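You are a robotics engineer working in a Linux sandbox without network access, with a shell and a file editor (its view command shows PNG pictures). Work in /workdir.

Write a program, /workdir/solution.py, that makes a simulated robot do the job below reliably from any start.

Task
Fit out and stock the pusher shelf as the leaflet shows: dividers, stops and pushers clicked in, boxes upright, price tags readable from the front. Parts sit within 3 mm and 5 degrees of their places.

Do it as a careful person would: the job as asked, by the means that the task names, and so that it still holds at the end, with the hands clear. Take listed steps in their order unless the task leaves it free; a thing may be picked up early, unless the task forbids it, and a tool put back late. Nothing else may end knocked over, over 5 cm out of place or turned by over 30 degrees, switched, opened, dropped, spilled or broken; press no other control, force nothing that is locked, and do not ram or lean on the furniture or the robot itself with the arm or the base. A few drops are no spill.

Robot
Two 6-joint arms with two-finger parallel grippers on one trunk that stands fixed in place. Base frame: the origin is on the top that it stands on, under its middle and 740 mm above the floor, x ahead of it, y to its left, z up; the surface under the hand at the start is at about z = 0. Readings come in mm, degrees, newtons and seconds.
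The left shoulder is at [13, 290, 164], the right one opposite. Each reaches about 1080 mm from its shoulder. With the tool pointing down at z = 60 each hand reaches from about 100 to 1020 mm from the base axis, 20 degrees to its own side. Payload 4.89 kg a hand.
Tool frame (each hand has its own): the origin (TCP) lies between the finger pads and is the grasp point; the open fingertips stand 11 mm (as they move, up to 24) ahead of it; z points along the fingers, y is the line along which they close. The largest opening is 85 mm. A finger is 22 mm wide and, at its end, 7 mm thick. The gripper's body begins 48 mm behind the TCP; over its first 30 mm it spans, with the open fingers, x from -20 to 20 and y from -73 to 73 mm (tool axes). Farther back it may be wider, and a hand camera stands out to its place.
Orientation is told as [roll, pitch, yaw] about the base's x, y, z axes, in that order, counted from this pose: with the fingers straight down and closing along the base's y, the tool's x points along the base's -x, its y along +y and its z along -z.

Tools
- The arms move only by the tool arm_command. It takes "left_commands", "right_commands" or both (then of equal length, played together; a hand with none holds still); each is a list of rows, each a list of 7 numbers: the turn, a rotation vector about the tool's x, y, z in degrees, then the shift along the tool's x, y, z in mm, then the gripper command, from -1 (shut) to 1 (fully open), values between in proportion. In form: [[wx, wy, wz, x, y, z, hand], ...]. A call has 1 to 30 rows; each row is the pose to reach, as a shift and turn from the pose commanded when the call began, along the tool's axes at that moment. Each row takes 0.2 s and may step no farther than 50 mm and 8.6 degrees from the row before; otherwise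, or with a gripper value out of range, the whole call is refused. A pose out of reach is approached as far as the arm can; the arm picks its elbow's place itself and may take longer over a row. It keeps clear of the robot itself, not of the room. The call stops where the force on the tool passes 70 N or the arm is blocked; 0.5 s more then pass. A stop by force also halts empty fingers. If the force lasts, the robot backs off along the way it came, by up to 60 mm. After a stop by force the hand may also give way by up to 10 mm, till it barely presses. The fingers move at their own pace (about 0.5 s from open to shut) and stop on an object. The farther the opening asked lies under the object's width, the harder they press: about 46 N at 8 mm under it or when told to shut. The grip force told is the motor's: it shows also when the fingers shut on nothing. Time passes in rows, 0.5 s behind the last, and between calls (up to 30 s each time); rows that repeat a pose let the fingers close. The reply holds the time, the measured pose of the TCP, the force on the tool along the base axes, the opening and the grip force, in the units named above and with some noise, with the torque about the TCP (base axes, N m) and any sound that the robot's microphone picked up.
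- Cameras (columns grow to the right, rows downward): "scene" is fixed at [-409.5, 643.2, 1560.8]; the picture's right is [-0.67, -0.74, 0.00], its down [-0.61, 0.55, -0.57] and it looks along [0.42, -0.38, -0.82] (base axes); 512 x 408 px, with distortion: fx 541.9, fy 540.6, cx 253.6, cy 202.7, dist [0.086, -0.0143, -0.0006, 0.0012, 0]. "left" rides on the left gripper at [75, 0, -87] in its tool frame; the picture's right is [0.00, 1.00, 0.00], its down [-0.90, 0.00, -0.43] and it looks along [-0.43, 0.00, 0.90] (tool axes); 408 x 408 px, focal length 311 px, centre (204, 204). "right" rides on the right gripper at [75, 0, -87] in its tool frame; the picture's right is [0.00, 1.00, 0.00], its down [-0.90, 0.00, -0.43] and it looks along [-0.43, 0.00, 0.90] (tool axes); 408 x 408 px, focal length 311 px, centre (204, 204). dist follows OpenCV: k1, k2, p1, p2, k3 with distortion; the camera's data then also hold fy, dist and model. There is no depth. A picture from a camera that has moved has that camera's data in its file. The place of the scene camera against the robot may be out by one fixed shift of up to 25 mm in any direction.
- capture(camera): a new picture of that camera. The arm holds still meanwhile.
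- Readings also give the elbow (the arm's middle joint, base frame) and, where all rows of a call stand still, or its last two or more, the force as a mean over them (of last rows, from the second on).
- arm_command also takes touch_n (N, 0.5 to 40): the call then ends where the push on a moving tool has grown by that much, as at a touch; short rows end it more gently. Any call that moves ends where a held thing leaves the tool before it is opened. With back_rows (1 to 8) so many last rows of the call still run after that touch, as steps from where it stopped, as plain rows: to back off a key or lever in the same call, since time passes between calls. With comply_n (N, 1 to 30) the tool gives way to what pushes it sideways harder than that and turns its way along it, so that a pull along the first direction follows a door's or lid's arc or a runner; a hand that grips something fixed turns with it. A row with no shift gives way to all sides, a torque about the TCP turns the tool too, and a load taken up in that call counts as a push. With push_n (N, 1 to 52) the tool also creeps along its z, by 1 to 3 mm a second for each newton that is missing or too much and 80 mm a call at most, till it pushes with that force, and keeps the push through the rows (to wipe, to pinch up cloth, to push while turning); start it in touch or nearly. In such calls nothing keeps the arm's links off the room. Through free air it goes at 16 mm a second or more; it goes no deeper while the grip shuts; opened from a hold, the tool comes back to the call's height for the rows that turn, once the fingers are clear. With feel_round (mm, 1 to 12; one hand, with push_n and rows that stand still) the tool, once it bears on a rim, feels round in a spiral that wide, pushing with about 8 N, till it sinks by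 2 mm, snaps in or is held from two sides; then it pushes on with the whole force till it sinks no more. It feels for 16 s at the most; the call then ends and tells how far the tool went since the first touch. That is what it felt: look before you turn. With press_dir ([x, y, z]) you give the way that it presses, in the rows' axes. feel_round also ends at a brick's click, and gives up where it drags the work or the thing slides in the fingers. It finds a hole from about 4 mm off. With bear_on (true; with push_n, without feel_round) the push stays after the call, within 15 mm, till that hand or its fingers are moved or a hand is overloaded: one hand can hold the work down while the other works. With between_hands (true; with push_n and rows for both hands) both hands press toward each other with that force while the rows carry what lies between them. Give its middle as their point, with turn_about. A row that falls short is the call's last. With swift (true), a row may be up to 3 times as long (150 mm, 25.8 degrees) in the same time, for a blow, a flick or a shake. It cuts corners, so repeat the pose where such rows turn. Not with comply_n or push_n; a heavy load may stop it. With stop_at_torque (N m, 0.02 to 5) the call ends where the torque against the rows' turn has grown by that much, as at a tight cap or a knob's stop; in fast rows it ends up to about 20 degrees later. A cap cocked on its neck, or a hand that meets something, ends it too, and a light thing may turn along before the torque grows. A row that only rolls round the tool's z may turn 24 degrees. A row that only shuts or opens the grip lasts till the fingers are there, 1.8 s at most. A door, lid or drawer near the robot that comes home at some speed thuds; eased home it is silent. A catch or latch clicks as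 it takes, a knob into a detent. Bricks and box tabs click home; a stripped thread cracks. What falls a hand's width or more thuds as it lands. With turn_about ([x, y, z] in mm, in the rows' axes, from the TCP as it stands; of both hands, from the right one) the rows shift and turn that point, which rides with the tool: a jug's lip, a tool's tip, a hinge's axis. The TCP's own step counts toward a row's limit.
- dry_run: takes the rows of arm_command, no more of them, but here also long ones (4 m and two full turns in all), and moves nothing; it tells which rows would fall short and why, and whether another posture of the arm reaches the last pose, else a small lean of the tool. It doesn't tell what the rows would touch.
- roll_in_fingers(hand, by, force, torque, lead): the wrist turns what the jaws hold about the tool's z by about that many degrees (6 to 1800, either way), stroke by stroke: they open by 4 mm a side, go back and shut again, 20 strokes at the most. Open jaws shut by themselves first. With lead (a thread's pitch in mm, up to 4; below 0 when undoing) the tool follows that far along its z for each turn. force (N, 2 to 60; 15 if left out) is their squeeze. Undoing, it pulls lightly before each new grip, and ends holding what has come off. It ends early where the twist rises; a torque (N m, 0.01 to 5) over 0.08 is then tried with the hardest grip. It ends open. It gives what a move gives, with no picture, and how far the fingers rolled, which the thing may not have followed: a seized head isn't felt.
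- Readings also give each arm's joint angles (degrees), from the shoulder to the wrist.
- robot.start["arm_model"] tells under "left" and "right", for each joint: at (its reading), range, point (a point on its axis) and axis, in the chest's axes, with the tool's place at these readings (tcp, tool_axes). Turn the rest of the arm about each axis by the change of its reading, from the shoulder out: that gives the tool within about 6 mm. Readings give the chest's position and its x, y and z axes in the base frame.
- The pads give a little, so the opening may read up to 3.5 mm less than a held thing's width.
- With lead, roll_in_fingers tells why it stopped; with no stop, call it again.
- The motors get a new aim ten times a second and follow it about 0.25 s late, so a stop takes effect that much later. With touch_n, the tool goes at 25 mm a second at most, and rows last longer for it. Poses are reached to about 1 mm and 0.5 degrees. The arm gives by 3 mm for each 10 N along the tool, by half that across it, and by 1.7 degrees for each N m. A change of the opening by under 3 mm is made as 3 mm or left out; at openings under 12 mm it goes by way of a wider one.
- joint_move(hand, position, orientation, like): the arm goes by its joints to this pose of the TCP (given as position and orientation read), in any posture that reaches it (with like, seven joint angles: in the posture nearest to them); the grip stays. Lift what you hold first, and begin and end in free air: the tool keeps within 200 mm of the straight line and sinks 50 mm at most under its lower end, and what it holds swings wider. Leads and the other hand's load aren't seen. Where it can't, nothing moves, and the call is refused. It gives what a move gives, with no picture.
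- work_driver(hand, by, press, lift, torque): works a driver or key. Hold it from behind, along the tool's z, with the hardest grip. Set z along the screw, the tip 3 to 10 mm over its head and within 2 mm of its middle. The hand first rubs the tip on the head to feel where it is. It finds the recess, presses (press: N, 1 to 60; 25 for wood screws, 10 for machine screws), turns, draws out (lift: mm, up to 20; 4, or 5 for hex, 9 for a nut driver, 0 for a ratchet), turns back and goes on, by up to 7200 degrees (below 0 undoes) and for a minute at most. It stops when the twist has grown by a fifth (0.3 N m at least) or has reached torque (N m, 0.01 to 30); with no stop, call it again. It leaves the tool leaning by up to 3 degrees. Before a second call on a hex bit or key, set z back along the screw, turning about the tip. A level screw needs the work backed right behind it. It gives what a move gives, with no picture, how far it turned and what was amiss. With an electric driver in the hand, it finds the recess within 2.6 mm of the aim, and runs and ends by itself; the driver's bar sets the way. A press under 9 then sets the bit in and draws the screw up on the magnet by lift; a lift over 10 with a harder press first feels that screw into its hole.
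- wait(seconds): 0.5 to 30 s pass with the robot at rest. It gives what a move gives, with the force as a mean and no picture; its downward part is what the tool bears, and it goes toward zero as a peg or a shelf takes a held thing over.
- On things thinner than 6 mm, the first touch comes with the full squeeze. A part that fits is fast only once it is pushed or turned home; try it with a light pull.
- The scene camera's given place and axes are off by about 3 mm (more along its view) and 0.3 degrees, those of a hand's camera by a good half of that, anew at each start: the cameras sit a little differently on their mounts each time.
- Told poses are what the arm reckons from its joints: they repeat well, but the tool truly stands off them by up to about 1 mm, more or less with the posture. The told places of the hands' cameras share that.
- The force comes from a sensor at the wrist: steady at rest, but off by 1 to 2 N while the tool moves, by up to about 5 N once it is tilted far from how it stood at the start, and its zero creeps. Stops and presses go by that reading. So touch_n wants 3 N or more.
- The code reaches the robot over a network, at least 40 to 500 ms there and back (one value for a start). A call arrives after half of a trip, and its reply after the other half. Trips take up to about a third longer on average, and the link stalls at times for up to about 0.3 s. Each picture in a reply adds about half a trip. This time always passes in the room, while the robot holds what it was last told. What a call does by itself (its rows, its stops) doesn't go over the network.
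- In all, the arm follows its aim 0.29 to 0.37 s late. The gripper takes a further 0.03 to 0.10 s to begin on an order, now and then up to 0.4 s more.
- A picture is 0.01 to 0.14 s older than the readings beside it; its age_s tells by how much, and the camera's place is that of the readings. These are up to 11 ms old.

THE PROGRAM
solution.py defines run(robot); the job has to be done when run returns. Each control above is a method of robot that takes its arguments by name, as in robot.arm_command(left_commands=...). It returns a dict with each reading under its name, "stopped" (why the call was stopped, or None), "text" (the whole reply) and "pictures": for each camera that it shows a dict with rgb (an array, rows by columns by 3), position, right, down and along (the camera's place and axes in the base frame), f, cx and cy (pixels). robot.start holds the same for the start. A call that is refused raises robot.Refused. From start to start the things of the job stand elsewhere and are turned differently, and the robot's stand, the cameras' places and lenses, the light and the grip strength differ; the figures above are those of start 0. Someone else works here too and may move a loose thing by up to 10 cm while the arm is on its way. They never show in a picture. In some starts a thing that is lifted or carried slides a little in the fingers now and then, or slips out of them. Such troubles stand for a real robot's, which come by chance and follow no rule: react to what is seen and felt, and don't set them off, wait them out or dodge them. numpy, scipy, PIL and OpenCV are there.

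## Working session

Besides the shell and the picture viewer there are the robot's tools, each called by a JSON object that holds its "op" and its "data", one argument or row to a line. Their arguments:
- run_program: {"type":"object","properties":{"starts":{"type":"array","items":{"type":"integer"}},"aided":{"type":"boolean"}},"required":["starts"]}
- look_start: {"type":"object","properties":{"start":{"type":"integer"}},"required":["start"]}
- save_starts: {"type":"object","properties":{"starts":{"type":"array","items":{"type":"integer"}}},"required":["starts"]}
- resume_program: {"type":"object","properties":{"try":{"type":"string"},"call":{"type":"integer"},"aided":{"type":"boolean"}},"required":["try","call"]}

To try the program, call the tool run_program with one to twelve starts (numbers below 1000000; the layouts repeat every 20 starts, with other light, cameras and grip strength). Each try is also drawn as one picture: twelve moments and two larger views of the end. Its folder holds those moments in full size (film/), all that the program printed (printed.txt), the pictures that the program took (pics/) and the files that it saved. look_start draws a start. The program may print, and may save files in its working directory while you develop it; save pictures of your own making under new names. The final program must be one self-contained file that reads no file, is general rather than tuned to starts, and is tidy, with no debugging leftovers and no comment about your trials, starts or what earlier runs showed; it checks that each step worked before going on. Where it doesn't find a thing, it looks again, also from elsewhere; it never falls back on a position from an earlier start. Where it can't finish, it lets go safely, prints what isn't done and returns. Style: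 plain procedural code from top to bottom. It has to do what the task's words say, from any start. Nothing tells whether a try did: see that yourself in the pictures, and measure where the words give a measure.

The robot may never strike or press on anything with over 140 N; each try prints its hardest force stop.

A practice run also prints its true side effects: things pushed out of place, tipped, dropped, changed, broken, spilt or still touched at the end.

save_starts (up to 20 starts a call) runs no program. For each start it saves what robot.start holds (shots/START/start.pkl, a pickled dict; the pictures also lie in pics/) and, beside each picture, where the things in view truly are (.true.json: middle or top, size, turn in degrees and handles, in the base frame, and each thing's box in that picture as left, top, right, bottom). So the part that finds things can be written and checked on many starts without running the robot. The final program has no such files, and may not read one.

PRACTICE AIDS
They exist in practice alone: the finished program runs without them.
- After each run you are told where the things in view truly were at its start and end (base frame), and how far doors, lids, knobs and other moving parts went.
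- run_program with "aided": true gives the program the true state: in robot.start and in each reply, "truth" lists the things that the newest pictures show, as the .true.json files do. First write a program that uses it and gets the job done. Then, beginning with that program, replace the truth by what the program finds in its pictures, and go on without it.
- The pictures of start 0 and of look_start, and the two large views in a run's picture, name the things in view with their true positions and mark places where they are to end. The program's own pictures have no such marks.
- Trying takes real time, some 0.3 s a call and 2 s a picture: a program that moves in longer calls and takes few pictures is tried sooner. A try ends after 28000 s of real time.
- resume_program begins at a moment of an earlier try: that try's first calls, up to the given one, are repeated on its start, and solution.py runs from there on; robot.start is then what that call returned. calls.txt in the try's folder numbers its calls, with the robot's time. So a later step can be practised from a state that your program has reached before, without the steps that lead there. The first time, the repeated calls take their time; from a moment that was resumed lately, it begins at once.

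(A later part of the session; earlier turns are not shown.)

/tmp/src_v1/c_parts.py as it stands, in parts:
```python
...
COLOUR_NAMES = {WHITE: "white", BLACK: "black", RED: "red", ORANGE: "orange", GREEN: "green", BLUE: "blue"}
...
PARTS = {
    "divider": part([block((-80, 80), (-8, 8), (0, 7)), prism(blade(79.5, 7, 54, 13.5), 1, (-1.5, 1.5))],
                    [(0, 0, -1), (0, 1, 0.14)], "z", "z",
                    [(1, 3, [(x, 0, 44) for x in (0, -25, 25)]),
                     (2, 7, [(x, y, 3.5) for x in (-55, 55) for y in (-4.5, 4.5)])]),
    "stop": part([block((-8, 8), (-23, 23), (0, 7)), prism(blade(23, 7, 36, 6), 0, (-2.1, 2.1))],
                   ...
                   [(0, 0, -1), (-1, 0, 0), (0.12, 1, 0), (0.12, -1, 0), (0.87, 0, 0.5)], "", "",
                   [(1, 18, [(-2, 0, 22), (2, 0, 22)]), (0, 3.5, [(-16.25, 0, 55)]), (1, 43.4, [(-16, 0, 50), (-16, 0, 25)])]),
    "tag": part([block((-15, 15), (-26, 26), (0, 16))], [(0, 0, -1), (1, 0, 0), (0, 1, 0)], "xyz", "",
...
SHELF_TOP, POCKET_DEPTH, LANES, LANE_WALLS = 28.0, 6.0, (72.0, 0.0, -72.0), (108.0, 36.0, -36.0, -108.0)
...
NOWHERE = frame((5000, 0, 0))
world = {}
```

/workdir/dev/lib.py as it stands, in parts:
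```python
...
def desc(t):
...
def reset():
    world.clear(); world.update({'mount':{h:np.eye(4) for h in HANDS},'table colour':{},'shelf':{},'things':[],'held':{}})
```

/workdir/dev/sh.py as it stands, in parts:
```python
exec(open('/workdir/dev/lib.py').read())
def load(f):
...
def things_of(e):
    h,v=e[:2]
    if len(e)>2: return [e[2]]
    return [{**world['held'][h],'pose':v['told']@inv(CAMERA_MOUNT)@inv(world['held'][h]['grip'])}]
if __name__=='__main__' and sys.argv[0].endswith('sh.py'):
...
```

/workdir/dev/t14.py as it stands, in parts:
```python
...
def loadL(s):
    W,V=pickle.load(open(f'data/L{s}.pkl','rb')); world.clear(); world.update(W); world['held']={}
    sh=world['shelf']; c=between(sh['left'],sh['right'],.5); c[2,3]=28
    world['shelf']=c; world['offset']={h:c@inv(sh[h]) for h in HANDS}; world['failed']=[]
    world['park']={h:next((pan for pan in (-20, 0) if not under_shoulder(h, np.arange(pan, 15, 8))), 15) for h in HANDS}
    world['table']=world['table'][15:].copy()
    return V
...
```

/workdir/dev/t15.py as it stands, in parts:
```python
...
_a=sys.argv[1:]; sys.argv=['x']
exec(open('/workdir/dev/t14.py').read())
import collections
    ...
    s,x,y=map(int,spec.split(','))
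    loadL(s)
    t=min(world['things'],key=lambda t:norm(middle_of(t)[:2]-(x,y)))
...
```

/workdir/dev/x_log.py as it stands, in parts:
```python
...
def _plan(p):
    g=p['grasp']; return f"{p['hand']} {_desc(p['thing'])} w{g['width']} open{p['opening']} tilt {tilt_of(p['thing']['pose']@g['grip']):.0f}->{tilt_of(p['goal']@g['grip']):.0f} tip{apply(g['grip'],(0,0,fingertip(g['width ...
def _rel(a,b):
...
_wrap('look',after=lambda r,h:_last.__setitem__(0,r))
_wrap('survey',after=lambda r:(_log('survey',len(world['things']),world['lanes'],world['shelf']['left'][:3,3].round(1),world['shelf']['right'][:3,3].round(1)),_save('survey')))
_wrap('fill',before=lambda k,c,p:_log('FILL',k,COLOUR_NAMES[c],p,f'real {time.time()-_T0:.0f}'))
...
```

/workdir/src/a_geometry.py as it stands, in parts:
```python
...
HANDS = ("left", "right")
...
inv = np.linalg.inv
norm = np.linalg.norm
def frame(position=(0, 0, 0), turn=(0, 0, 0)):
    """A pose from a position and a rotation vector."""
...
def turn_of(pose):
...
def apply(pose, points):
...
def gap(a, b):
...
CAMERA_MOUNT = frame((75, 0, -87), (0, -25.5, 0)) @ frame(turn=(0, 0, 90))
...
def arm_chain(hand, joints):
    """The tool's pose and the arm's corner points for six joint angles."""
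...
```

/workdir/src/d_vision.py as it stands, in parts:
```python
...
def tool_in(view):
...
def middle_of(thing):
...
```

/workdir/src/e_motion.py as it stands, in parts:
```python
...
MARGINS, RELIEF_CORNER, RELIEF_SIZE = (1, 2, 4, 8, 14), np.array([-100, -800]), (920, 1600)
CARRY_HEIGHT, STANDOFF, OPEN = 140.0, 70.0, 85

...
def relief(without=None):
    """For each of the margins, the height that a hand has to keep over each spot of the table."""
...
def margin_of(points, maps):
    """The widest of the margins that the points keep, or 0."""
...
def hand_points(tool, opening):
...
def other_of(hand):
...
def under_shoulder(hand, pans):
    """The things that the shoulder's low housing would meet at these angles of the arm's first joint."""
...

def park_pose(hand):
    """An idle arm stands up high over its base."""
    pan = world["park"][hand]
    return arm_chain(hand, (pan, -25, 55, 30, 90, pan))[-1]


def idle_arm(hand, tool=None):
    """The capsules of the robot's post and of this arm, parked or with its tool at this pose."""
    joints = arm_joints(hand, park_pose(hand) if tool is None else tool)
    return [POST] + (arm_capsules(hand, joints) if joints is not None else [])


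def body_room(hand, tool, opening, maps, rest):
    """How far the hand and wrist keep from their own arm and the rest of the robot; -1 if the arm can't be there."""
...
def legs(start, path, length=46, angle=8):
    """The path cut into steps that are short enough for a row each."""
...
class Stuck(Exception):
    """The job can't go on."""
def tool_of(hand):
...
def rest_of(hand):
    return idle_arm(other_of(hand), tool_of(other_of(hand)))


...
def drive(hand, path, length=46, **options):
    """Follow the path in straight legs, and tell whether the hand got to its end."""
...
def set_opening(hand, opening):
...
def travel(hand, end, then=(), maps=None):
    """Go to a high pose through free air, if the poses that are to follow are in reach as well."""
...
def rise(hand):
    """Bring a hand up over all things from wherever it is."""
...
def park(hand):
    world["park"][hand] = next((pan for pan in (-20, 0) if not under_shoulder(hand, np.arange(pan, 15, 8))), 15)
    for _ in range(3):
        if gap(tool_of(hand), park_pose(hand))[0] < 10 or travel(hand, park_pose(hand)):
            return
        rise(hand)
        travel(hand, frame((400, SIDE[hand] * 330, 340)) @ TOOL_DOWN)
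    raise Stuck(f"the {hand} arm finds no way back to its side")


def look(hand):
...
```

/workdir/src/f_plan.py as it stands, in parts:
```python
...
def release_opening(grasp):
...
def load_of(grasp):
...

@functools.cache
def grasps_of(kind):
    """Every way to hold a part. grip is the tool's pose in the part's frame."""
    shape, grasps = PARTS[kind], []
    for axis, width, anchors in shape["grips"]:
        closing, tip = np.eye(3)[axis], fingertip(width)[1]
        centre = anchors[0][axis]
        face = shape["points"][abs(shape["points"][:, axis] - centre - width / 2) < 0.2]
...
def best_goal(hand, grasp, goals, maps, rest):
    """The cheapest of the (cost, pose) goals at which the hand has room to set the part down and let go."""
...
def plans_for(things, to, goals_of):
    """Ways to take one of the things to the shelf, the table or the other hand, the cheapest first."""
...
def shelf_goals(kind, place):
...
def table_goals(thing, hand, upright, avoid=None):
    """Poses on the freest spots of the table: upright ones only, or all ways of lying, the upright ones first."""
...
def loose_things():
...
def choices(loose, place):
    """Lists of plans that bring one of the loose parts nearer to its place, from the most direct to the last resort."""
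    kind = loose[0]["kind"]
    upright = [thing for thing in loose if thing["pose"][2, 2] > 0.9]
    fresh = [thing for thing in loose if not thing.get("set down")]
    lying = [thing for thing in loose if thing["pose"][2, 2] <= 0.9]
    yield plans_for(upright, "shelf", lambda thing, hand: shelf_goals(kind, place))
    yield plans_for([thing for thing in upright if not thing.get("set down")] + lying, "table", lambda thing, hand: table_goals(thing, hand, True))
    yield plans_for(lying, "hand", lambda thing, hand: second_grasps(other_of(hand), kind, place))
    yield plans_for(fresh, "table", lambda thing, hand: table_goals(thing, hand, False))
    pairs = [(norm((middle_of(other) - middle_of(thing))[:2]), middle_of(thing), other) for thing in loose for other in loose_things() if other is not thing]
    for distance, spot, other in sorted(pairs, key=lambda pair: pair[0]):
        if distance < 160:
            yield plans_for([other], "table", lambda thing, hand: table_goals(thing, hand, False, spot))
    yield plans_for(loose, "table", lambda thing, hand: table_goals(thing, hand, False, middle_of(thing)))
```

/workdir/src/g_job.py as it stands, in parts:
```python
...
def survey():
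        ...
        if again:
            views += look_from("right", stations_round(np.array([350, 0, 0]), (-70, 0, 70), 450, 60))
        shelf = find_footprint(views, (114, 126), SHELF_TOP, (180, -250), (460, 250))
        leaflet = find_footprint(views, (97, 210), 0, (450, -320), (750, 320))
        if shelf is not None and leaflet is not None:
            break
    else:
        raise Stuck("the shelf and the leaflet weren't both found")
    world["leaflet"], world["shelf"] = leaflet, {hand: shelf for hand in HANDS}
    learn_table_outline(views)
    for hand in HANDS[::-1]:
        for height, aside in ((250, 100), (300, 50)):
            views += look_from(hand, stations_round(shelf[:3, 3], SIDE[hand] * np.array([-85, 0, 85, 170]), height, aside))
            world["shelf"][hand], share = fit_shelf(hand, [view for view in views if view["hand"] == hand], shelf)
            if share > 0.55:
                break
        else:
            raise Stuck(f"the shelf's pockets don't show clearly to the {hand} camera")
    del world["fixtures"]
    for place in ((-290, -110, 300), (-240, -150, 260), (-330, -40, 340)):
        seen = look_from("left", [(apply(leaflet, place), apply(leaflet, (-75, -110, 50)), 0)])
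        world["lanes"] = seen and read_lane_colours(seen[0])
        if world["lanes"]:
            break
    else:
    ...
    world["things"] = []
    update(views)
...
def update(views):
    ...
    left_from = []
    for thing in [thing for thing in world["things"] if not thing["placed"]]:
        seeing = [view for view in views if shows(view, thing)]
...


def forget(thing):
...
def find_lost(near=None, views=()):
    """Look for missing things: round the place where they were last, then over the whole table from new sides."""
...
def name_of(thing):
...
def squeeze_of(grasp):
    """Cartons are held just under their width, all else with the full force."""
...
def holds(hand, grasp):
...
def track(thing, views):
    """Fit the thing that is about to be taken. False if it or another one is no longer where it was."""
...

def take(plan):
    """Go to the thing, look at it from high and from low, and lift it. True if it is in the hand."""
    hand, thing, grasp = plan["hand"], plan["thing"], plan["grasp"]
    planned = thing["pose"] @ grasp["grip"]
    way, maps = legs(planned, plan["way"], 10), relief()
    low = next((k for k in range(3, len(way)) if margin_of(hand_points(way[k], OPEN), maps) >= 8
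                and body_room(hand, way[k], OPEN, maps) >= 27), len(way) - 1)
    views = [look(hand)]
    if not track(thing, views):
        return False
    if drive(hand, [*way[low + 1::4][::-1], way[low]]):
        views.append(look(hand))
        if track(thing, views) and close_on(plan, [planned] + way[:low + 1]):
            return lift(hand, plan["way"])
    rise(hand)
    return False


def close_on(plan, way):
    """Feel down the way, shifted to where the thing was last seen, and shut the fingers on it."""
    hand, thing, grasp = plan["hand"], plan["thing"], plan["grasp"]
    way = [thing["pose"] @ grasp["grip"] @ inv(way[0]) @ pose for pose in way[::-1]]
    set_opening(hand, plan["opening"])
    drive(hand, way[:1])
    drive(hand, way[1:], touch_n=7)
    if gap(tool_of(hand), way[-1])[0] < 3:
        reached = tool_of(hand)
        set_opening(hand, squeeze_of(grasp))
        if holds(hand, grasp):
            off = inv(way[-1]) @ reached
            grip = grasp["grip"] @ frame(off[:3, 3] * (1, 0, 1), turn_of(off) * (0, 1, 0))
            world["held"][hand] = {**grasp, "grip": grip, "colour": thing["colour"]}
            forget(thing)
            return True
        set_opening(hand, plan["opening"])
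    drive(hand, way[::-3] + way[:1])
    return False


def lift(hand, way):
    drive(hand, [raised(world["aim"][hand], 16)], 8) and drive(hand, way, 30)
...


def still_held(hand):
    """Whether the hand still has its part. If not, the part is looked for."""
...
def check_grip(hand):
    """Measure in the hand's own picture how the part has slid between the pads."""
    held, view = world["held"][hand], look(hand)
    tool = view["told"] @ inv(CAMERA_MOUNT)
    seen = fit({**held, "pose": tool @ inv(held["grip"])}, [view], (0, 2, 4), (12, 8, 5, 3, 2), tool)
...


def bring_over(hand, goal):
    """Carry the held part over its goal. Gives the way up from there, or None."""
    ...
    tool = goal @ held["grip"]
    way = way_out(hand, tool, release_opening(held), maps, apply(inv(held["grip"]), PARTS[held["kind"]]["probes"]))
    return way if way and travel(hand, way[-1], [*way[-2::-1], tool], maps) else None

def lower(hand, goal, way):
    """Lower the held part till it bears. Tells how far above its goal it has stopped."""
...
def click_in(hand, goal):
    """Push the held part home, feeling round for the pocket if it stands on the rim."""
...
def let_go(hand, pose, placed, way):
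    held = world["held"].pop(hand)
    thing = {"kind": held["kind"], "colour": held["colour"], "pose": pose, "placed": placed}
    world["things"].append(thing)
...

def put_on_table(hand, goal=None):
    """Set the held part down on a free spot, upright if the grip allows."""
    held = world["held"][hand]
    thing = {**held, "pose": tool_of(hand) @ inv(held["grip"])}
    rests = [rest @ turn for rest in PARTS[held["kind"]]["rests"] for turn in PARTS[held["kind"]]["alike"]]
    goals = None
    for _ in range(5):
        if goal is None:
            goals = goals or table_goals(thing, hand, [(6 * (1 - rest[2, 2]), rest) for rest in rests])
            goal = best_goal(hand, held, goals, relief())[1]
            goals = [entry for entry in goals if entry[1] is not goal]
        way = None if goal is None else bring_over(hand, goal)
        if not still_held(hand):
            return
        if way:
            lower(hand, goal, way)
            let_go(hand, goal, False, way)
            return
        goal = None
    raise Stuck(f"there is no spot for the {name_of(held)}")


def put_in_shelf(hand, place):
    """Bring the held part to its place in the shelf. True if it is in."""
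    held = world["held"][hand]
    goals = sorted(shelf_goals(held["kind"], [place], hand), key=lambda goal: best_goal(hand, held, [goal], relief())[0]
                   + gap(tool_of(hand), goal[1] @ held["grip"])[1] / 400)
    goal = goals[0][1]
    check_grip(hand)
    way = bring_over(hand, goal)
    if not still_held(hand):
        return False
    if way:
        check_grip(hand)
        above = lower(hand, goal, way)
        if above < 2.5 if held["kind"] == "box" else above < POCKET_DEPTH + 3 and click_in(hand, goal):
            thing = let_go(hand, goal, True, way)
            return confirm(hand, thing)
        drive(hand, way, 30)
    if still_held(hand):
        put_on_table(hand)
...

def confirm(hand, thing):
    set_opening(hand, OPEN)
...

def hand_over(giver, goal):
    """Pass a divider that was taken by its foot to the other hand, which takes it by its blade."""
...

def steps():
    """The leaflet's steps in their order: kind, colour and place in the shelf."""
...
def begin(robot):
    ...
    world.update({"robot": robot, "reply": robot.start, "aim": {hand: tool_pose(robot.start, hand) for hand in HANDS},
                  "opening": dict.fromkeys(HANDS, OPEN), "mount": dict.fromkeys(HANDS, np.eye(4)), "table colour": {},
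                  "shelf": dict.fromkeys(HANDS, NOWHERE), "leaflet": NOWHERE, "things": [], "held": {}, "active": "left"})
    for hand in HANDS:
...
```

```bash
cd /workdir && export OMP_NUM_THREADS=1 OPENBLAS_NUM_THREADS=1; for p in 20 45 70; do echo pan $p; sed "s/loadL(s)$/loadL(s); world['park']=dict.fromkeys(HANDS,$p)/" dev/t15.py > /tmp/t15.py; python3 /tmp/t15.py 1,122,294 5,220,448 5,223,355 7,200,310 13,234,428 | grep -v "^   left" | cut -c1-150; done
```

```text
pan 20
1 black pusher (121.8,294.3,18.0) yaw -111.9 tilt 90 n260 s0.92 []
   right {'table': 424, 'ik': 59, 'open': 23, 'room': 10} [(-1, 18, 23), (-4, 18, 30), (-5, 18, 30), (-10, 18, 38), (-11, 18, 38)]
5 orange stop (220.2,448.5,5.6) yaw 97.7 tilt 101 n212 s0.92 ['black pusher (223.6,355.7,18.0) ', 'black pusher (316.5,383.3,33.0) ', 'black pusher (4
   right {'table': 458, 'ok': 19, 'room': 5, 'way': 10, 'ik': 12} [(33, 46, 26), (31, 46, 19), (30, 46, 19), (29, 46, 19), (29, 46, 11), (28, 46, 19)]
5 black pusher (223.6,355.7,18.0) yaw -75.1 tilt 90 n398 s0.96 []
   right {'table': 424, 'ik': 44, 'way': 3, 'open': 45} [(41, 18, 23), (40, 18, 23), (34, 18, 30)]
7 orange stop (200.8,309.9,5.6) yaw -83.6 tilt 101 n240 s0.82 ['black pusher (134.2,265.8,33.0) ', 'black pusher (306.0,278.9,33.0) ', 'black pusher (
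   right {'table': 458, 'room': 2, 'ok': 43, 'way': 1} [(73, 46, 19), (71, 46, 19), (68, 46, 19), (68, 46, 11), (65, 46, 19), (65, 46, 11)]
13 black pusher (234.5,428.3,18.0) yaw -81.4 tilt 90 n352 s0.87 []
   right {'table': 424, 'ik': 62, 'open': 30} []
pan 45
1 black pusher (121.8,294.3,18.0) yaw -111.9 tilt 90 n260 s0.92 []
   right {'table': 424, 'ik': 59, 'open': 23, 'room': 10} [(2, 18, 23), (-4, 18, 30), (-5, 18, 30), (-10, 18, 38), (-11, 18, 38)]
5 orange stop (220.2,448.5,5.6) yaw 97.7 tilt 101 n212 s0.92 ['black pusher (223.6,355.7,18.0) ', 'black pusher (316.5,383.3,33.0) ', 'black pusher (4
   right {'table': 458, 'ok': 19, 'room': 5, 'way': 10, 'ik': 12} [(33, 46, 26), (31, 46, 19), (30, 46, 19), (29, 46, 19), (29, 46, 11), (28, 46, 19)]
5 black pusher (223.6,355.7,18.0) yaw -75.1 tilt 90 n398 s0.96 []
   right {'table': 424, 'ik': 44, 'way': 3, 'open': 45} [(41, 18, 23), (40, 18, 23), (34, 18, 30)]
7 orange stop (200.8,309.9,5.6) yaw -83.6 tilt 101 n240 s0.82 ['black pusher (134.2,265.8,33.0) ', 'black pusher (306.0,278.9,33.0) ', 'black pusher (
   right {'table': 458, 'room': 2, 'ok': 44} [(77, 46, 19), (72, 46, 19), (70, 46, 11), (68, 46, 19), (66, 46, 11), (65, 46, 19)]
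13 black pusher (234.5,428.3,18.0) yaw -81.4 tilt 90 n352 s0.87 []
   right {'table': 424, 'ik': 62, 'open': 30} []
pan 70
1 black pusher (121.8,294.3,18.0) yaw -111.9 tilt 90 n260 s0.92 []
   right {'table': 424, 'ik': 59, 'open': 23, 'room': 10} [(2, 18, 23), (-4, 18, 30), (-5, 18, 30), (-10, 18, 38), (-11, 18, 38)]
5 orange stop (220.2,448.5,5.6) yaw 97.7 tilt 101 n212 s0.92 ['black pusher (223.6,355.7,18.0) ', 'black pusher (316.5,383.3,33.0) ', 'black pusher (4
   right {'table': 458, 'ok': 19, 'room': 5, 'way': 10, 'ik': 12} [(33, 46, 26), (31, 46, 19), (30, 46, 19), (29, 46, 19), (29, 46, 11), (28, 46, 19)]
5 black pusher (223.6,355.7,18.0) yaw -75.1 tilt 90 n398 s0.96 []
   right {'table': 424, 'ik': 44, 'way': 3, 'open': 45} [(41, 18, 23), (40, 18, 23), (34, 18, 30)]
7 orange stop (200.8,309.9,5.6) yaw -83.6 tilt 101 n240 s0.82 ['black pusher (134.2,265.8,33.0) ', 'black pusher (306.0,278.9,33.0) ', 'black pusher (
   right {'table': 458, 'room': 2, 'ok': 44} [(77, 46, 19), (72, 46, 19), (70, 46, 11), (68, 46, 19), (66, 46, 11), (65, 46, 19)]
13 black pusher (234.5,428.3,18.0) yaw -81.4 tilt 90 n352 s0.87 []
   right {'table': 424, 'ik': 62, 'open': 30} []
```

```bash
cd /workdir && python3 - <<'E'
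def sub(f,a,b,n=1):
    s=open(f).read(); assert a in s,(f,a); open(f,'w').write(s.replace(a,b) if n==0 else s.replace(a,b,n))
sub('src/c_parts.py','''[(1, 18, [(-2, 0, 22), (2, 0, 22)]), (0, 3.5, [(-16.25, 0, 55)]), (1, 43.4, [(-16, 0, 50), (-16, 0, 25)])]),''','''[(1, 18, [(-2, 0, 22), (2, 0, 22), (0, 0, 27)]), (0, 3.5, [(-16.25, 0, 55)]),
                    (1, 43.4, [(-16, 0, 50), (-16, 0, 25)]), (1, 38, [(6, 0, 8)])]),''')
sub('src/e_motion.py','''next((pan for pan in (-20, 0) if not under_shoulder(hand, np.arange(pan, 15, 8))), 15)''','''45''')
sub('dev/t14.py','''{h:next((pan for pan in (-20, 0) if not under_shoulder(h, np.arange(pan, 15, 8))), 15) for h in HANDS}''','''dict.fromkeys(HANDS,45)''')
sub('dev/t14.py',''',world['park'] if set(world['park'].values())!={-20} else \'\'''','')
E
export OMP_NUM_THREADS=1 OPENBLAS_NUM_THREADS=1;python3 dev/t15.py 1,122,294 5,223,355 13,234,428 | cut -c1-170; python3 - <<'E'
import sys; sys.argv=['x']
exec(open('/workdir/dev/t14.py').read())
for s in range(20):
    loadL(s)
    for h in HANDS:
        bl=[p for p in range(-90,100,5) if under_shoulder(h,[p])]
        if bl: print(s,h,bl[0],bl[-1],[desc(t)[:30] for t in under_shoulder(h,bl)])
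E
```

```text
1 black pusher (121.8,294.3,18.0) yaw -111.9 tilt 90 n260 s0.92 []
   left {'table': 444, 'ik': 317, 'room': 29, 'ok': 46} [(64, 38, 38), (63, 38, 38), (60, 38, 38), (60, 38, 30), (59, 38, 30), (57, 38, 30)]
   right {'table': 444, 'ik': 233, 'open': 28, 'room': 96, 'way': 23, 'ok': 12} [(51, 38, 15), (49, 38, 15), (48, 38, 15), (47, 38, 15), (46, 38, 15), (45, 38, 15)]
5 black pusher (223.6,355.7,18.0) yaw -75.1 tilt 90 n398 s0.96 []
   left {'table': 444, 'ik': 295, 'open': 8, 'room': 8, 'ok': 81} [(106, 38, 53), (105, 38, 53), (104, 38, 45), (103, 38, 53), (103, 38, 45), (102, 38, 53)]
   right {'table': 444, 'ik': 127, 'way': 25, 'open': 55, 'ok': 178, 'room': 7} [(106, 38, 53), (105, 38, 53), (104, 38, 45), (103, 38, 53), (103, 38, 45), (102, 38, 53)]
13 black pusher (234.5,428.3,18.0) yaw -81.4 tilt 90 n352 s0.87 []
   left {'table': 444, 'room': 137, 'ik': 205, 'open': 5, 'ok': 45} [(78, 38, 60), (77, 38, 60), (76, 38, 60), (75, 38, 53), (74, 38, 60), (74, 38, 53)]
   right {'table': 444, 'ik': 189, 'open': 40, 'way': 24, 'ok': 132, 'room': 7} [(75, 38, 53), (74, 38, 53), (73, 38, 53), (72, 38, 53), (72, 38, 45), (71, 38, 53)]
2 right -60 -20 ['blue box (166.4,-296.0,45.0) y']
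```

```bash
cd /workdir && python3 - <<'E'
def sub(f,a,b,n=1):
    s=open(f).read(); assert a in s,(f,a); open(f,'w').write(s.replace(a,b) if n==0 else s.replace(a,b,n))
def between(f,a,b,new):
    s=open(f).read(); i=s.index(a); j=s.index(b,i) if b else len(s); open(f,'w').write(s[:i]+new+s[j:])
E_,F,G='src/e_motion.py','src/f_plan.py','src/g_job.py'
between(E_,'def park_pose','def idle_arm','''@functools.cache
def park_pose(hand):
    """An idle arm stands up high over its base, with its shoulder turned away from the table."""
    return arm_chain(hand, (45, -25, 55, 30, 90, 0))[-1]


''')
sub(E_,'''    world["park"][hand] = 45
''','')
sub(E_,'140.0, 70.0, 85','140.0, 100.0, 85')
sub(E_,'''    return idle_arm(other_of(hand), tool_of(other_of(hand)))
''','''    other = tool_of(other_of(hand))
    return idle_arm(other_of(hand), other) + [(*apply(other, [(0, 0, -100), (0, 0, 0)]), 45)]
''')
between(F,'    pairs = [','    yield plans_for(loose, "table"','''    for thing in loose:
        near = sorted(loose_things(), key=lambda other: norm(middle_of(other) - middle_of(thing)))[1:5]
        for other in [box for hand in HANDS for box in under_shoulder(hand, np.arange(-80, 45, 8))] + near:
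            yield plans_for([other], "table", lambda other, hand: table_goals(other, hand, False, middle_of(thing)))
''')
sub(G,'''    world["leaflet"], world["shelf"] = leaflet, {hand: shelf for hand in HANDS}
''','''    world["leaflet"], world["shelf"], seen_by = leaflet, shelf, {}
''')
sub(G,'world["shelf"][hand], share = fit_shelf','seen_by[hand], share = fit_shelf')
sub(G,'''    del world["fixtures"]
''','''    world["shelf"] = between(*seen_by.values(), 0.5)
    world["shelf"][2, 3] = SHELF_TOP
    for hand in HANDS:
        world["offset"][hand] = world["shelf"] @ inv(seen_by[hand])
        world["aim"][hand] = world["offset"][hand] @ world["aim"][hand]
    del world["fixtures"]
''')
sub(G,'for thing in [thing for thing in world["things"] if not thing["placed"]]:','for thing in loose_things():')
between(G,'def take(plan)','def lift(','''def take(plan):
    """Look at the thing from high and from low, and lift it. True if it is in the hand."""
    hand, thing, grasp = plan["hand"], plan["thing"], plan["grasp"]
    way, maps = legs(plan["tool"], plan["way"], 10), relief()
    low = next((k for k in range(3, len(way)) if margin_of(hand_points(way[k], OPEN), maps) >= 8
                and body_room(hand, way[k], OPEN, maps, plan["rest"]) >= 27), len(way) - 1)
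    views = [look(hand)]
    if not track(thing, views):
        return False
    if drive(hand, [*way[low + 1::4][::-1], way[low]]):
        views.append(look(hand))
        if track(thing, views) and close_on(hand, thing, grasp, plan["opening"], [plan["tool"]] + way[:low + 1]):
            return lift(hand, plan["way"])
    rise(hand)
    return False


def close_on(hand, thing, grasp, opening, way):
    """Feel down the way, shifted to where the thing was last seen, and shut the fingers on it."""
    way = [thing["pose"] @ grasp["grip"] @ inv(way[0]) @ pose for pose in way[::-1]]
    set_opening(hand, opening)
    drive(hand, way[:1])
    drive(hand, way[1:], touch_n=7)
    if gap(tool_of(hand), way[-1])[0] < 3:
        reached = tool_of(hand)
        set_opening(hand, squeeze_of(grasp))
        if holds(hand, grasp):
            off = inv(way[-1]) @ reached
            grip = grasp["grip"] @ frame(off[:3, 3] * (1, 0, 1), turn_of(off) * (0, 1, 0))
            world["held"][hand] = {**grasp, "grip": grip, "colour": thing["colour"]}
            forget(thing)
            return True
        set_opening(hand, opening)
    drive(hand, way[::-3] + way[:1])
    return False


''')
sub(G,'tool = view["told"] @ inv(CAMERA_MOUNT)','tool = tool_in(view)')
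sub(G,'''maps, apply(inv(held["grip"]), PARTS[held["kind"]]["probes"]))''','maps, load_of(held), idle_arm(other_of(hand)))')
sub(G,'"pose": pose, "placed": placed}','"pose": pose, "placed": placed, "set down": True}')
between(G,'def put_on_table','def confirm','''def put_on_table(hand, goal=None):
    """Set the held part down on a free spot, upright if the grip allows."""
    held, goals = world["held"][hand], None
    for _ in range(5):
        if goal is None:
            goals = goals or table_goals(held, hand, False)
            goal = best_goal(hand, held, goals, relief(), idle_arm(other_of(hand)))[1]
            goals = [entry for entry in goals if entry[1] is not goal]
        way = None if goal is None else bring_over(hand, goal)
        if not still_held(hand):
            return
        if way:
            lower(hand, goal, way)
            let_go(hand, goal, False, way)
            return
        goal = None
    raise Stuck(f"there is no spot for the {name_of(held)}")


def put_in_shelf(hand, place):
    """Bring the held part to its place in the shelf. True if it is in."""
    held, maps = world["held"][hand], relief()
    goals = [(gap(tool_of(hand), goal @ held["grip"])[1] / 400, goal) for _, goal in shelf_goals(held["kind"], place)]
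    goal = best_goal(hand, held, goals, maps, idle_arm(other_of(hand)))[1]
    goal = min(goals, key=lambda entry: entry[0])[1] if goal is None else goal
    check_grip(hand)
    way = bring_over(hand, goal)
    if not still_held(hand):
        return False
    if way:
        check_grip(hand)
        above = lower(hand, goal, way)
        if above < 2.5 if held["kind"] == "box" else above < POCKET_DEPTH + 3 and click_in(hand, goal):
            thing = let_go(hand, goal, True, way)
            return confirm(hand, thing)
        drive(hand, way, 30)
    if still_held(hand):
        put_on_table(hand)
    return False


''')
between(G,'def hand_over','def steps','''def hand_over(giver, goal, grasp):
    """Hold the part out and take it with the other hand. Tells which hand has it then, if any."""
    taker, held = other_of(giver), world["held"][giver]
    check_grip(giver)
    there = travel(giver, goal @ held["grip"])
    if not still_held(giver):
        return None
    check_grip(giver)
    thing = {**held, "pose": tool_of(giver) @ inv(held["grip"])}
    way = [thing["pose"] @ grasp["grip"] @ frame((0, 0, -back)) for back in (0, 20, 40, STANDOFF)]
    world["opening"][taker] = OPEN
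    if not there or not travel(taker, way[-1], way[:1]):
        return giver
    look(taker)
    passed = close_on(taker, thing, grasp, grasp["width"] + 14, way)
    if passed:
        del world["held"][giver]
        set_opening(giver, release_opening(held))
        drive(giver, [world["aim"][giver] @ frame((0, 0, -STANDOFF))], 25)
    park(giver if passed else taker)
    return taker if passed else giver


# ---------------------------------------------------------------- the job

def start_on(loose, place):
    """Bring a hand over a thing for the best plan that the arm can follow, and give that plan."""
    for plans in choices(loose, place):
        for plan in itertools.islice(plans, 8):
            hand, way = plan["hand"], plan["way"]
            park(other_of(hand))
            world["opening"][hand], world["active"] = OPEN, hand
            if travel(hand, way[-1], [*way[-2::-1], plan["tool"]]):
                return plan
    raise Stuck(f"no hand can get at a {name_of(loose[0])}")


def fill(kind, colour, place):
    """Get one part of this kind and colour to this place in the shelf."""
    world["failed"] = []
    for _ in range(14):
        loose = [thing for thing in loose_things() if (thing["kind"], thing["colour"]) == (kind, colour)]
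        if not loose:
            find_lost()
            continue
        plan = start_on(loose, place)
        hand = plan["hand"]
        world["failed"].append((hand, plan["tool"]))
        if not take(plan):
            continue
        if plan["to"] == "table":
            put_on_table(hand, plan["goal"])
            continue
        if plan["to"] == "hand":
            hand = hand_over(hand, plan["goal"], plan["second"])
            if hand == plan["hand"]:
                put_on_table(hand)
        if hand in world["held"] and put_in_shelf(hand, place):
            return
    raise Stuck(f"no {COLOUR_NAMES[colour]} {kind} could be brought to its place")


''')
sub(G,'''"mount": dict.fromkeys(HANDS, np.eye(4)), "table colour": {},
                  "shelf": dict.fromkeys(HANDS, NOWHERE),''','''"mount": dict.fromkeys(HANDS, np.eye(4)), "offset": dict.fromkeys(HANDS, np.eye(4)),
                  "table colour": {}, "shelf": NOWHERE,''')
sub('dev/x_log.py',"world['shelf']['left'][:3,3].round(1),world['shelf']['right'][:3,3].round(1)","world['shelf'][:3,3].round(2),turn_of(world['shelf'])[2].round(2),apply(world['offset']['left'],world['shelf'][:3,3]).round(1)")
sub('dev/x_log.py',"return f\"{p['hand']} {_desc","return f\"{p['hand']}>{p['to']} {_desc")
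sub('dev/sh.py',"v['told']@inv(CAMERA_MOUNT)","tool_in(v)")
sub('dev/lib.py',"'shelf':{}","'shelf':NOWHERE,'offset':{h:np.eye(4) for h in HANDS}")
E
python3 dev/build.py x_log.py; for r in 011_start2 012_start22 013_start42; do head -2 runs/$r/calls.txt | cut -c1-200; done
```

```text
1636 lines
1 1.2 s arm_command
2 2.5 s arm_command
1 0.9 s arm_command
2 2.0 s arm_command
1 0.9 s arm_command
2 1.9 s arm_command
```

{"op": "run_program", "data": {
  "starts": [0,3,7,1,5,19]
}}

```text
start 0: the program ran to its end; ended at 185 s after 128 calls; force stops 0; side effects: none; picture: runs/014_start0/film.png
truly, at the start (base frame, mm): mini zip bag box middle [281.0, -316.0, 45.0], turned -99.0 degrees; mini zip bag box middle [458.0, -319.0, 45.0], turned -152.0 degrees; red price tag middle [255.0, -480.0, 8.0], turned -62.0 degrees; ice cube bag box middle [368.0, -343.0, 45.0], turned 179.0 degrees; ice cube bag box middle [477.0, -429.0, 45.0], turned -71.0 degrees; blue price tag middle [107.0, -138.0, 8.0], turned -106.0 degrees; bag clip box middle [286.0, -239.0, 45.0], turned -49.0 degrees; bag clip box middle [414.0, -228.0, 45.0], turned -86.0 degrees; green price tag middle [334.0, -403.0, 8.0], turned -93.0 degrees; shelf divider middle [113.0, 114.0, 27.0], turned 31.0 degrees; shelf divider middle [202.0, 207.0, 27.0], turned -5.0 degrees; shelf divider middle [303.0, 220.0, 27.0], turned -4.0 degrees; shelf divider middle [420.0, 188.0, 27.0], turned -14.0 degrees; lane pusher middle [233.0, 346.0, 18.0], turned 29.0 degrees; front stop middle [439.0, 311.0, 18.0], turned -6.0 degrees; lane pusher middle [299.0, 337.0, 33.0], turned -90.0 degrees
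truly, at the end (base frame, mm): mini zip bag box middle [281.0, -316.0, 45.0], turned -99.0 degrees; mini zip bag box middle [458.0, -319.0, 45.0], turned -152.0 degrees; red price tag middle [255.0, -480.0, 8.0], turned -62.0 degrees; ice cube bag box middle [368.0, -343.0, 45.0], turned 179.0 degrees; ice cube bag box middle [477.0, -429.0, 45.0], turned -71.0 degrees; blue price tag middle [107.0, -138.0, 8.0], turned -106.0 degrees; bag clip box middle [286.0, -239.0, 45.0], turned -49.0 degrees; bag clip box middle [414.0, -228.0, 45.0], turned -86.0 degrees; green price tag middle [334.0, -403.0, 8.0], turned -93.0 degrees; shelf divider middle [349.0, -84.0, 49.0], turned 90.0 degrees; shelf divider middle [202.0, 207.0, 27.0], turned -5.0 degrees; shelf divider middle [303.0, 220.0, 27.0], turned -4.0 degrees; shelf divider middle [349.0, -156.0, 49.0], turned -90.0 degrees; front stop middle [164.0, 338.0, 18.0], turned -28.0 degrees; lane pusher middle [233.0, 346.0, 18.0], turned 29.0 degrees; front stop middle [439.0, 311.0, 18.0], turned -6.0 degrees
 + way[:low + 1]):
       ~~~~~^^^^^^^^^^^^^^
  File "solution.py", line 1611, in g
    r=f(*a,**k)
  File "solution.py", line 1318, in track
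    gone = update(views[-1:])
  File "solution.py", line 1268, in update
    world["things"] += [moved] * convincing(moved, seeing)
                       ~~~~~~~~^~~~~~~~~~~~~~~~~~~~~~~~~~~
TypeError: can't multiply sequence by non-int of type 'numpy.bool'

start 3: the program ran to its end; ended at 372 s after 264 calls; force stops 0; side effects: none; picture: runs/014_start3/film.png
truly, at the start (base frame, mm): mini zip bag box middle [316.0, -326.0, 45.0], turned -95.0 degrees; mini zip bag box middle [487.0, -286.0, 45.0], turned -81.0 degrees; red price tag middle [221.0, -452.0, 8.0], turned -67.0 degrees; ice cube bag box middle [389.0, -336.0, 45.0], turned -113.0 degrees; ice cube bag box middle [405.0, -431.0, 45.0], turned -7.0 degrees; blue price tag middle [200.0, -270.0, 8.0], turned 25.0 degrees; bag clip box middle [307.0, -252.0, 45.0], turned -87.0 degrees; bag clip box middle [404.0, -251.0, 45.0], turned -114.0 degrees; green price tag middle [116.0, -244.0, 8.0], turned -81.0 degrees; shelf divider middle [188.0, 214.0, 27.0], turned -19.0 degrees; shelf divider middle [280.0, 218.0, 27.0], turned -7.0 degrees; shelf divider middle [438.0, 189.0, 27.0], turned -16.0 degrees; shelf divider middle [359.0, 217.0, 27.0], turned -12.0 degrees; front stop middle [259.0, 450.0, 18.0], turned -12.0 degrees; front stop middle [394.0, 329.0, 18.0], turned -16.0 degrees; lane pusher middle [289.0, 345.0, 33.0], turned -98.0 degrees
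truly, at the end (base frame, mm): mini zip bag box middle [316.0, -326.0, 45.0], turned -95.0 degrees; mini zip bag box middle [487.0, -286.0, 45.0], turned -81.0 degrees; red price tag middle [276.0, 209.0, 8.0], turned -63.0 degrees; ice cube bag box middle [389.0, -336.0, 45.0], turned -113.0 degrees; ice cube bag box middle [405.0, -431.0, 45.0], turned -7.0 degrees; blue price tag middle [200.0, -270.0, 8.0], turned 25.0 degrees; bag clip box middle [307.0, -252.0, 45.0], turned -87.0 degrees; bag clip box middle [404.0, -251.0, 45.0], turned -114.0 degrees; green price tag middle [116.0, -244.0, 8.0], turned -81.0 degrees; shelf divider middle [349.0, 60.0, 49.0], turned -90.0 degrees; shelf divider middle [349.0, -84.0, 49.0], turned -90.0 degrees; shelf divider middle [349.0, -12.0, 49.0], turned -90.0 degrees; shelf divider middle [349.0, -156.0, 49.0], turned -90.0 degrees; front stop middle [259.0, 450.0, 18.0], turned -12.0 degrees; lane pusher middle [179.0, 336.0, 33.0], turned -102.0 degrees; front stop middle [394.0, 329.0, 18.0], turned -16.0 degrees
thing, views):
           ~~~~~^^^^^^^^^^^^^^
  File "solution.py", line 1611, in g
    r=f(*a,**k)
  File "solution.py", line 1318, in track
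    gone = update(views[-1:])
  File "solution.py", line 1268, in update
    world["things"] += [moved] * convincing(moved, seeing)
                       ~~~~~~~~^~~~~~~~~~~~~~~~~~~~~~~~~~~
TypeError: can't multiply sequence by non-int of type 'numpy.bool'

start 7: the program ran to its end; ended at 978 s after 588 calls; force stops 0; side effects: none; picture: runs/014_start7/film.png
truly, at the start (base frame, mm): mini zip bag box middle [291.0, -384.0, 45.0], turned -76.0 degrees; mini zip bag box middle [464.0, -379.0, 45.0], turned -82.0 degrees; ice cube bag box middle [321.0, -545.0, 45.0], turned -88.0 degrees; ice cube bag box middle [440.0, -462.0, 45.0], turned -2.0 degrees; blue price tag middle [160.0, -252.0, 8.0], turned -77.0 degrees; bag clip box middle [278.0, -304.0, 45.0], turned -84.0 degrees; bag clip box middle [400.0, -303.0, 45.0], turned -64.0 degrees; shelf divider middle [126.0, 34.0, 27.0], turned 12.0 degrees; shelf divider middle [228.0, 154.0, 27.0], turned 35.0 degrees; shelf divider middle [332.0, 139.0, 5.0], turned -174.0 degrees; shelf divider middle [389.0, 160.0, 27.0], turned 2.0 degrees; front stop middle [202.0, 310.0, 6.0], turned 6.0 degrees; lane pusher middle [135.0, 266.0, 33.0], turned -89.0 degrees; front stop middle [292.0, 389.0, 18.0], turned 2.0 degrees; lane pusher middle [307.0, 279.0, 33.0], turned -101.0 degrees; front stop middle [498.0, 284.0, 6.0], turned -29.0 degrees
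truly, at the end (base frame, mm): mini zip bag box middle [291.0, -384.0, 45.0], turned -76.0 degrees; mini zip bag box middle [464.0, -379.0, 45.0], turned -82.0 degrees; red price tag middle [380.0, 160.0, 8.0], turned -60.0 degrees; ice cube bag box middle [321.0, -545.0, 45.0], turned -88.0 degrees; ice cube bag box middle [440.0, -462.0, 45.0], turned -2.0 degrees; blue price tag middle [160.0, -252.0, 8.0], turned -77.0 degrees; bag clip box middle [278.0, -304.0, 45.0], turned -84.0 degrees; bag clip box middle [400.0, -303.0, 45.0], turned -64.0 degrees; green price tag middle [238.0, -430.0, 8.0], turned -95.0 degrees; shelf divider middle [349.0, -62.0, 49.0], turned 90.0 degrees; shelf divider middle [349.0, -206.0, 49.0], turned 90.0 degrees; shelf divider middle [349.0, 10.0, 49.0], turned 90.0 degrees; shelf divider middle [349.0, -134.0, 49.0], turned 90.0 degrees; front stop middle [202.0, 310.0, 6.0], turned 6.0 degrees; lane pusher middle [135.0, 266.0, 33.0], turned -89.0 degrees; front stop middle [292.0, 389.0, 18.0], turned 2.0 degrees
Not done: no red tag could be brought to its place

start 1: the program ran to its end; ended at 229 s after 149 calls; force stops 0; side effects: none; picture: runs/014_start1/film.png
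truly, at the start (base frame, mm): mini zip bag box middle [298.0, -329.0, 45.0], turned -168.0 degrees; mini zip bag box middle [439.0, -241.0, 45.0], turned -78.0 degrees; red price tag middle [209.0, -407.0, 8.0], turned 143.0 degrees; ice cube bag box middle [308.0, -461.0, 45.0], turned -95.0 degrees; ice cube bag box middle [425.0, -337.0, 45.0], turned -60.0 degrees; blue price tag middle [122.0, -208.0, 8.0], turned -145.0 degrees; bag clip box middle [317.0, -253.0, 45.0], turned -106.0 degrees; bag clip box middle [373.0, -243.0, 45.0], turned -87.0 degrees; green price tag middle [204.0, -329.0, 8.0], turned -154.0 degrees; shelf divider middle [128.0, 135.0, 27.0], turned 3.0 degrees; shelf divider middle [227.0, 182.0, 27.0], turned -13.0 degrees; shelf divider middle [293.0, 195.0, 27.0], turned -8.0 degrees; shelf divider middle [400.0, 186.0, 27.0], turned 31.0 degrees; front stop middle [290.0, 442.0, 18.0], turned 4.0 degrees; lane pusher middle [122.0, 294.0, 18.0], turned 159.0 degrees; front stop middle [355.0, 294.0, 18.0], turned 25.0 degrees
truly, at the end (base frame, mm): mini zip bag box middle [298.0, -329.0, 45.0], turned -168.0 degrees; mini zip bag box middle [439.0, -241.0, 45.0], turned -78.0 degrees; red price tag middle [209.0, -407.0, 8.0], turned 143.0 degrees; ice cube bag box middle [308.0, -461.0, 45.0], turned -95.0 degrees; ice cube bag box middle [425.0, -337.0, 45.0], turned -60.0 degrees; blue price tag middle [122.0, -208.0, 8.0], turned -145.0 degrees; bag clip box middle [317.0, -253.0, 45.0], turned -106.0 degrees; bag clip box middle [373.0, -243.0, 45.0], turned -87.0 degrees; green price tag middle [204.0, -329.0, 8.0], turned -154.0 degrees; shelf divider middle [349.0, -156.0, 49.0], turned 90.0 degrees; shelf divider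 middle [349.0, -84.0, 49.0], turned -90.0 degrees; shelf divider middle [293.0, 195.0, 27.0], turned -8.0 degrees; shelf divider middle [349.0, -12.0, 49.0], turned 90.0 degrees; front stop middle [290.0, 442.0, 18.0], turned 4.0 degrees; lane pusher middle [122.0, 294.0, 18.0], turned 159.0 degrees; front stop middle [355.0, 294.0, 18.0], turned 25.0 degrees
thing, views):
           ~~~~~^^^^^^^^^^^^^^
  File "solution.py", line 1611, in g
    r=f(*a,**k)
  File "solution.py", line 1318, in track
    gone = update(views[-1:])
  File "solution.py", line 1268, in update
    world["things"] += [moved] * convincing(moved, seeing)
                       ~~~~~~~~^~~~~~~~~~~~~~~~~~~~~~~~~~~
TypeError: can't multiply sequence by non-int of type 'numpy.bool'

start 5: the program ran to its end; ended at 841 s after 532 calls; force stops 0; side effects: none; picture: runs/014_start5/film.png
truly, at the start (base frame, mm): mini zip bag box middle [325.0, -287.0, 45.0], turned -92.0 degrees; mini zip bag box middle [408.0, -279.0, 45.0], turned -75.0 degrees; red price tag middle [179.0, -386.0, 8.0], turned 169.0 degrees; ice cube bag box middle [286.0, -432.0, 45.0], turned 24.0 degrees; ice cube bag box middle [437.0, -411.0, 45.0], turned -88.0 degrees; blue price tag middle [193.0, -168.0, 8.0], turned -99.0 degrees; bag clip box middle [300.0, -209.0, 45.0], turned -63.0 degrees; bag clip box middle [367.0, -196.0, 45.0], turned -98.0 degrees; shelf divider middle [135.0, 203.0, 27.0], turned -6.0 degrees; shelf divider middle [221.0, 199.0, 27.0], turned -29.0 degrees; shelf divider middle [330.0, 261.0, 27.0], turned -8.0 degrees; shelf divider middle [403.0, 251.0, 27.0], turned 12.0 degrees; front stop middle [220.0, 448.0, 6.0], turned -172.0 degrees; lane pusher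 middle [223.0, 355.0, 18.0], turned -165.0 degrees; front stop middle [376.0, 383.0, 18.0], turned -24.0 degrees; lane pusher middle [316.0, 383.0, 33.0], turned -93.0 degrees
truly, at the end (base frame, mm): mini zip bag box middle [325.0, -287.0, 45.0], turned -92.0 degrees; mini zip bag box middle [408.0, -279.0, 45.0], turned -75.0 degrees; red price tag middle [511.0, -521.0, 8.0], turned -60.0 degrees; ice cube bag box middle [350.0, -520.0, 45.0], turned 90.0 degrees; ice cube bag box middle [437.0, -411.0, 45.0], turned -88.0 degrees; blue price tag middle [193.0, -168.0, 8.0], turned -99.0 degrees; bag clip box middle [300.0, -209.0, 45.0], turned -63.0 degrees; bag clip box middle [367.0, -196.0, 45.0], turned -98.0 degrees; green price tag middle [90.0, -235.0, 8.0], turned -110.0 degrees; shelf divider middle [349.0, 110.0, 49.0], turned -90.0 degrees; shelf divider middle [349.0, -34.0, 49.0], turned -90.0 degrees; shelf divider middle [349.0, 38.0, 49.0], turned -90.0 degrees; shelf divider middle [349.0, -106.0, 49.0], turned 90.0 degrees; front stop middle [220.0, 448.0, 6.0], turned -172.0 degrees; lane pusher middle [223.0, 355.0, 18.0], turned -165.0 degrees; front stop middle [376.0, 383.0, 18.0], turned -24.0 degrees
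Not done: no red tag could be brought to its place

start 19: the program ran to its end; ended at 1033 s after 578 calls; force stops 0; side effects: none; picture: runs/014_start19/film.png
truly, at the start (base frame, mm): mini zip bag box middle [287.0, -332.0, 45.0], turned -75.0 degrees; mini zip bag box middle [403.0, -348.0, 45.0], turned -97.0 degrees; red price tag middle [347.0, -345.0, 8.0], turned -89.0 degrees; ice cube bag box middle [283.0, -456.0, 45.0], turned -55.0 degrees; ice cube bag box middle [421.0, -450.0, 45.0], turned 65.0 degrees; blue price tag middle [111.0, -163.0, 8.0], turned -84.0 degrees; bag clip box middle [312.0, -244.0, 45.0], turned -69.0 degrees; bag clip box middle [411.0, -260.0, 45.0], turned -82.0 degrees; shelf divider middle [123.0, 89.0, 27.0], turned -9.0 degrees; shelf divider middle [240.0, 200.0, 5.0], turned 6.0 degrees; shelf divider middle [334.0, 213.0, 5.0], turned 13.0 degrees; shelf divider middle [456.0, 203.0, 27.0], turned -13.0 degrees; lane pusher middle [92.0, 298.0, 33.0], turned -99.0 degrees; front stop middle [387.0, 438.0, 18.0], turned 2.0 degrees; lane pusher middle [268.0, 345.0, 33.0], turned -75.0 degrees; front stop middle [309.0, 413.0, 18.0], turned 39.0 degrees
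truly, at the end (base frame, mm): mini zip bag box middle [287.0, -332.0, 45.0], turned -75.0 degrees; mini zip bag box middle [403.0, -348.0, 45.0], turned -97.0 degrees; red price tag middle [511.0, -520.0, 8.0], turned -60.0 degrees; ice cube bag box middle [283.0, -456.0, 45.0], turned -55.0 degrees; ice cube bag box middle [421.0, -450.0, 45.0], turned 65.0 degrees; blue price tag middle [111.0, -163.0, 8.0], turned -84.0 degrees; bag clip box middle [312.0, -244.0, 45.0], turned -69.0 degrees; bag clip box middle [411.0, -260.0, 45.0], turned -82.0 degrees; green price tag middle [117.0, -295.0, 8.0], turned -87.0 degrees; shelf divider middle [349.0, -156.0, 49.0], turned -90.0 degrees; shelf divider middle [349.0, 60.0, 49.0], turned 90.0 degrees; shelf divider middle [349.0, -12.0, 49.0], turned 90.0 degrees; shelf divider middle [349.0, -84.0, 49.0], turned -90.0 degrees; front stop middle [202.0, 377.0, 18.0], turned 3.0 degrees; lane pusher middle [92.0, 298.0, 33.0], turned -99.0 degrees; front stop middle [387.0, 438.0, 18.0], turned 2.0 degrees
Not done: no red tag could be brought to its place
```

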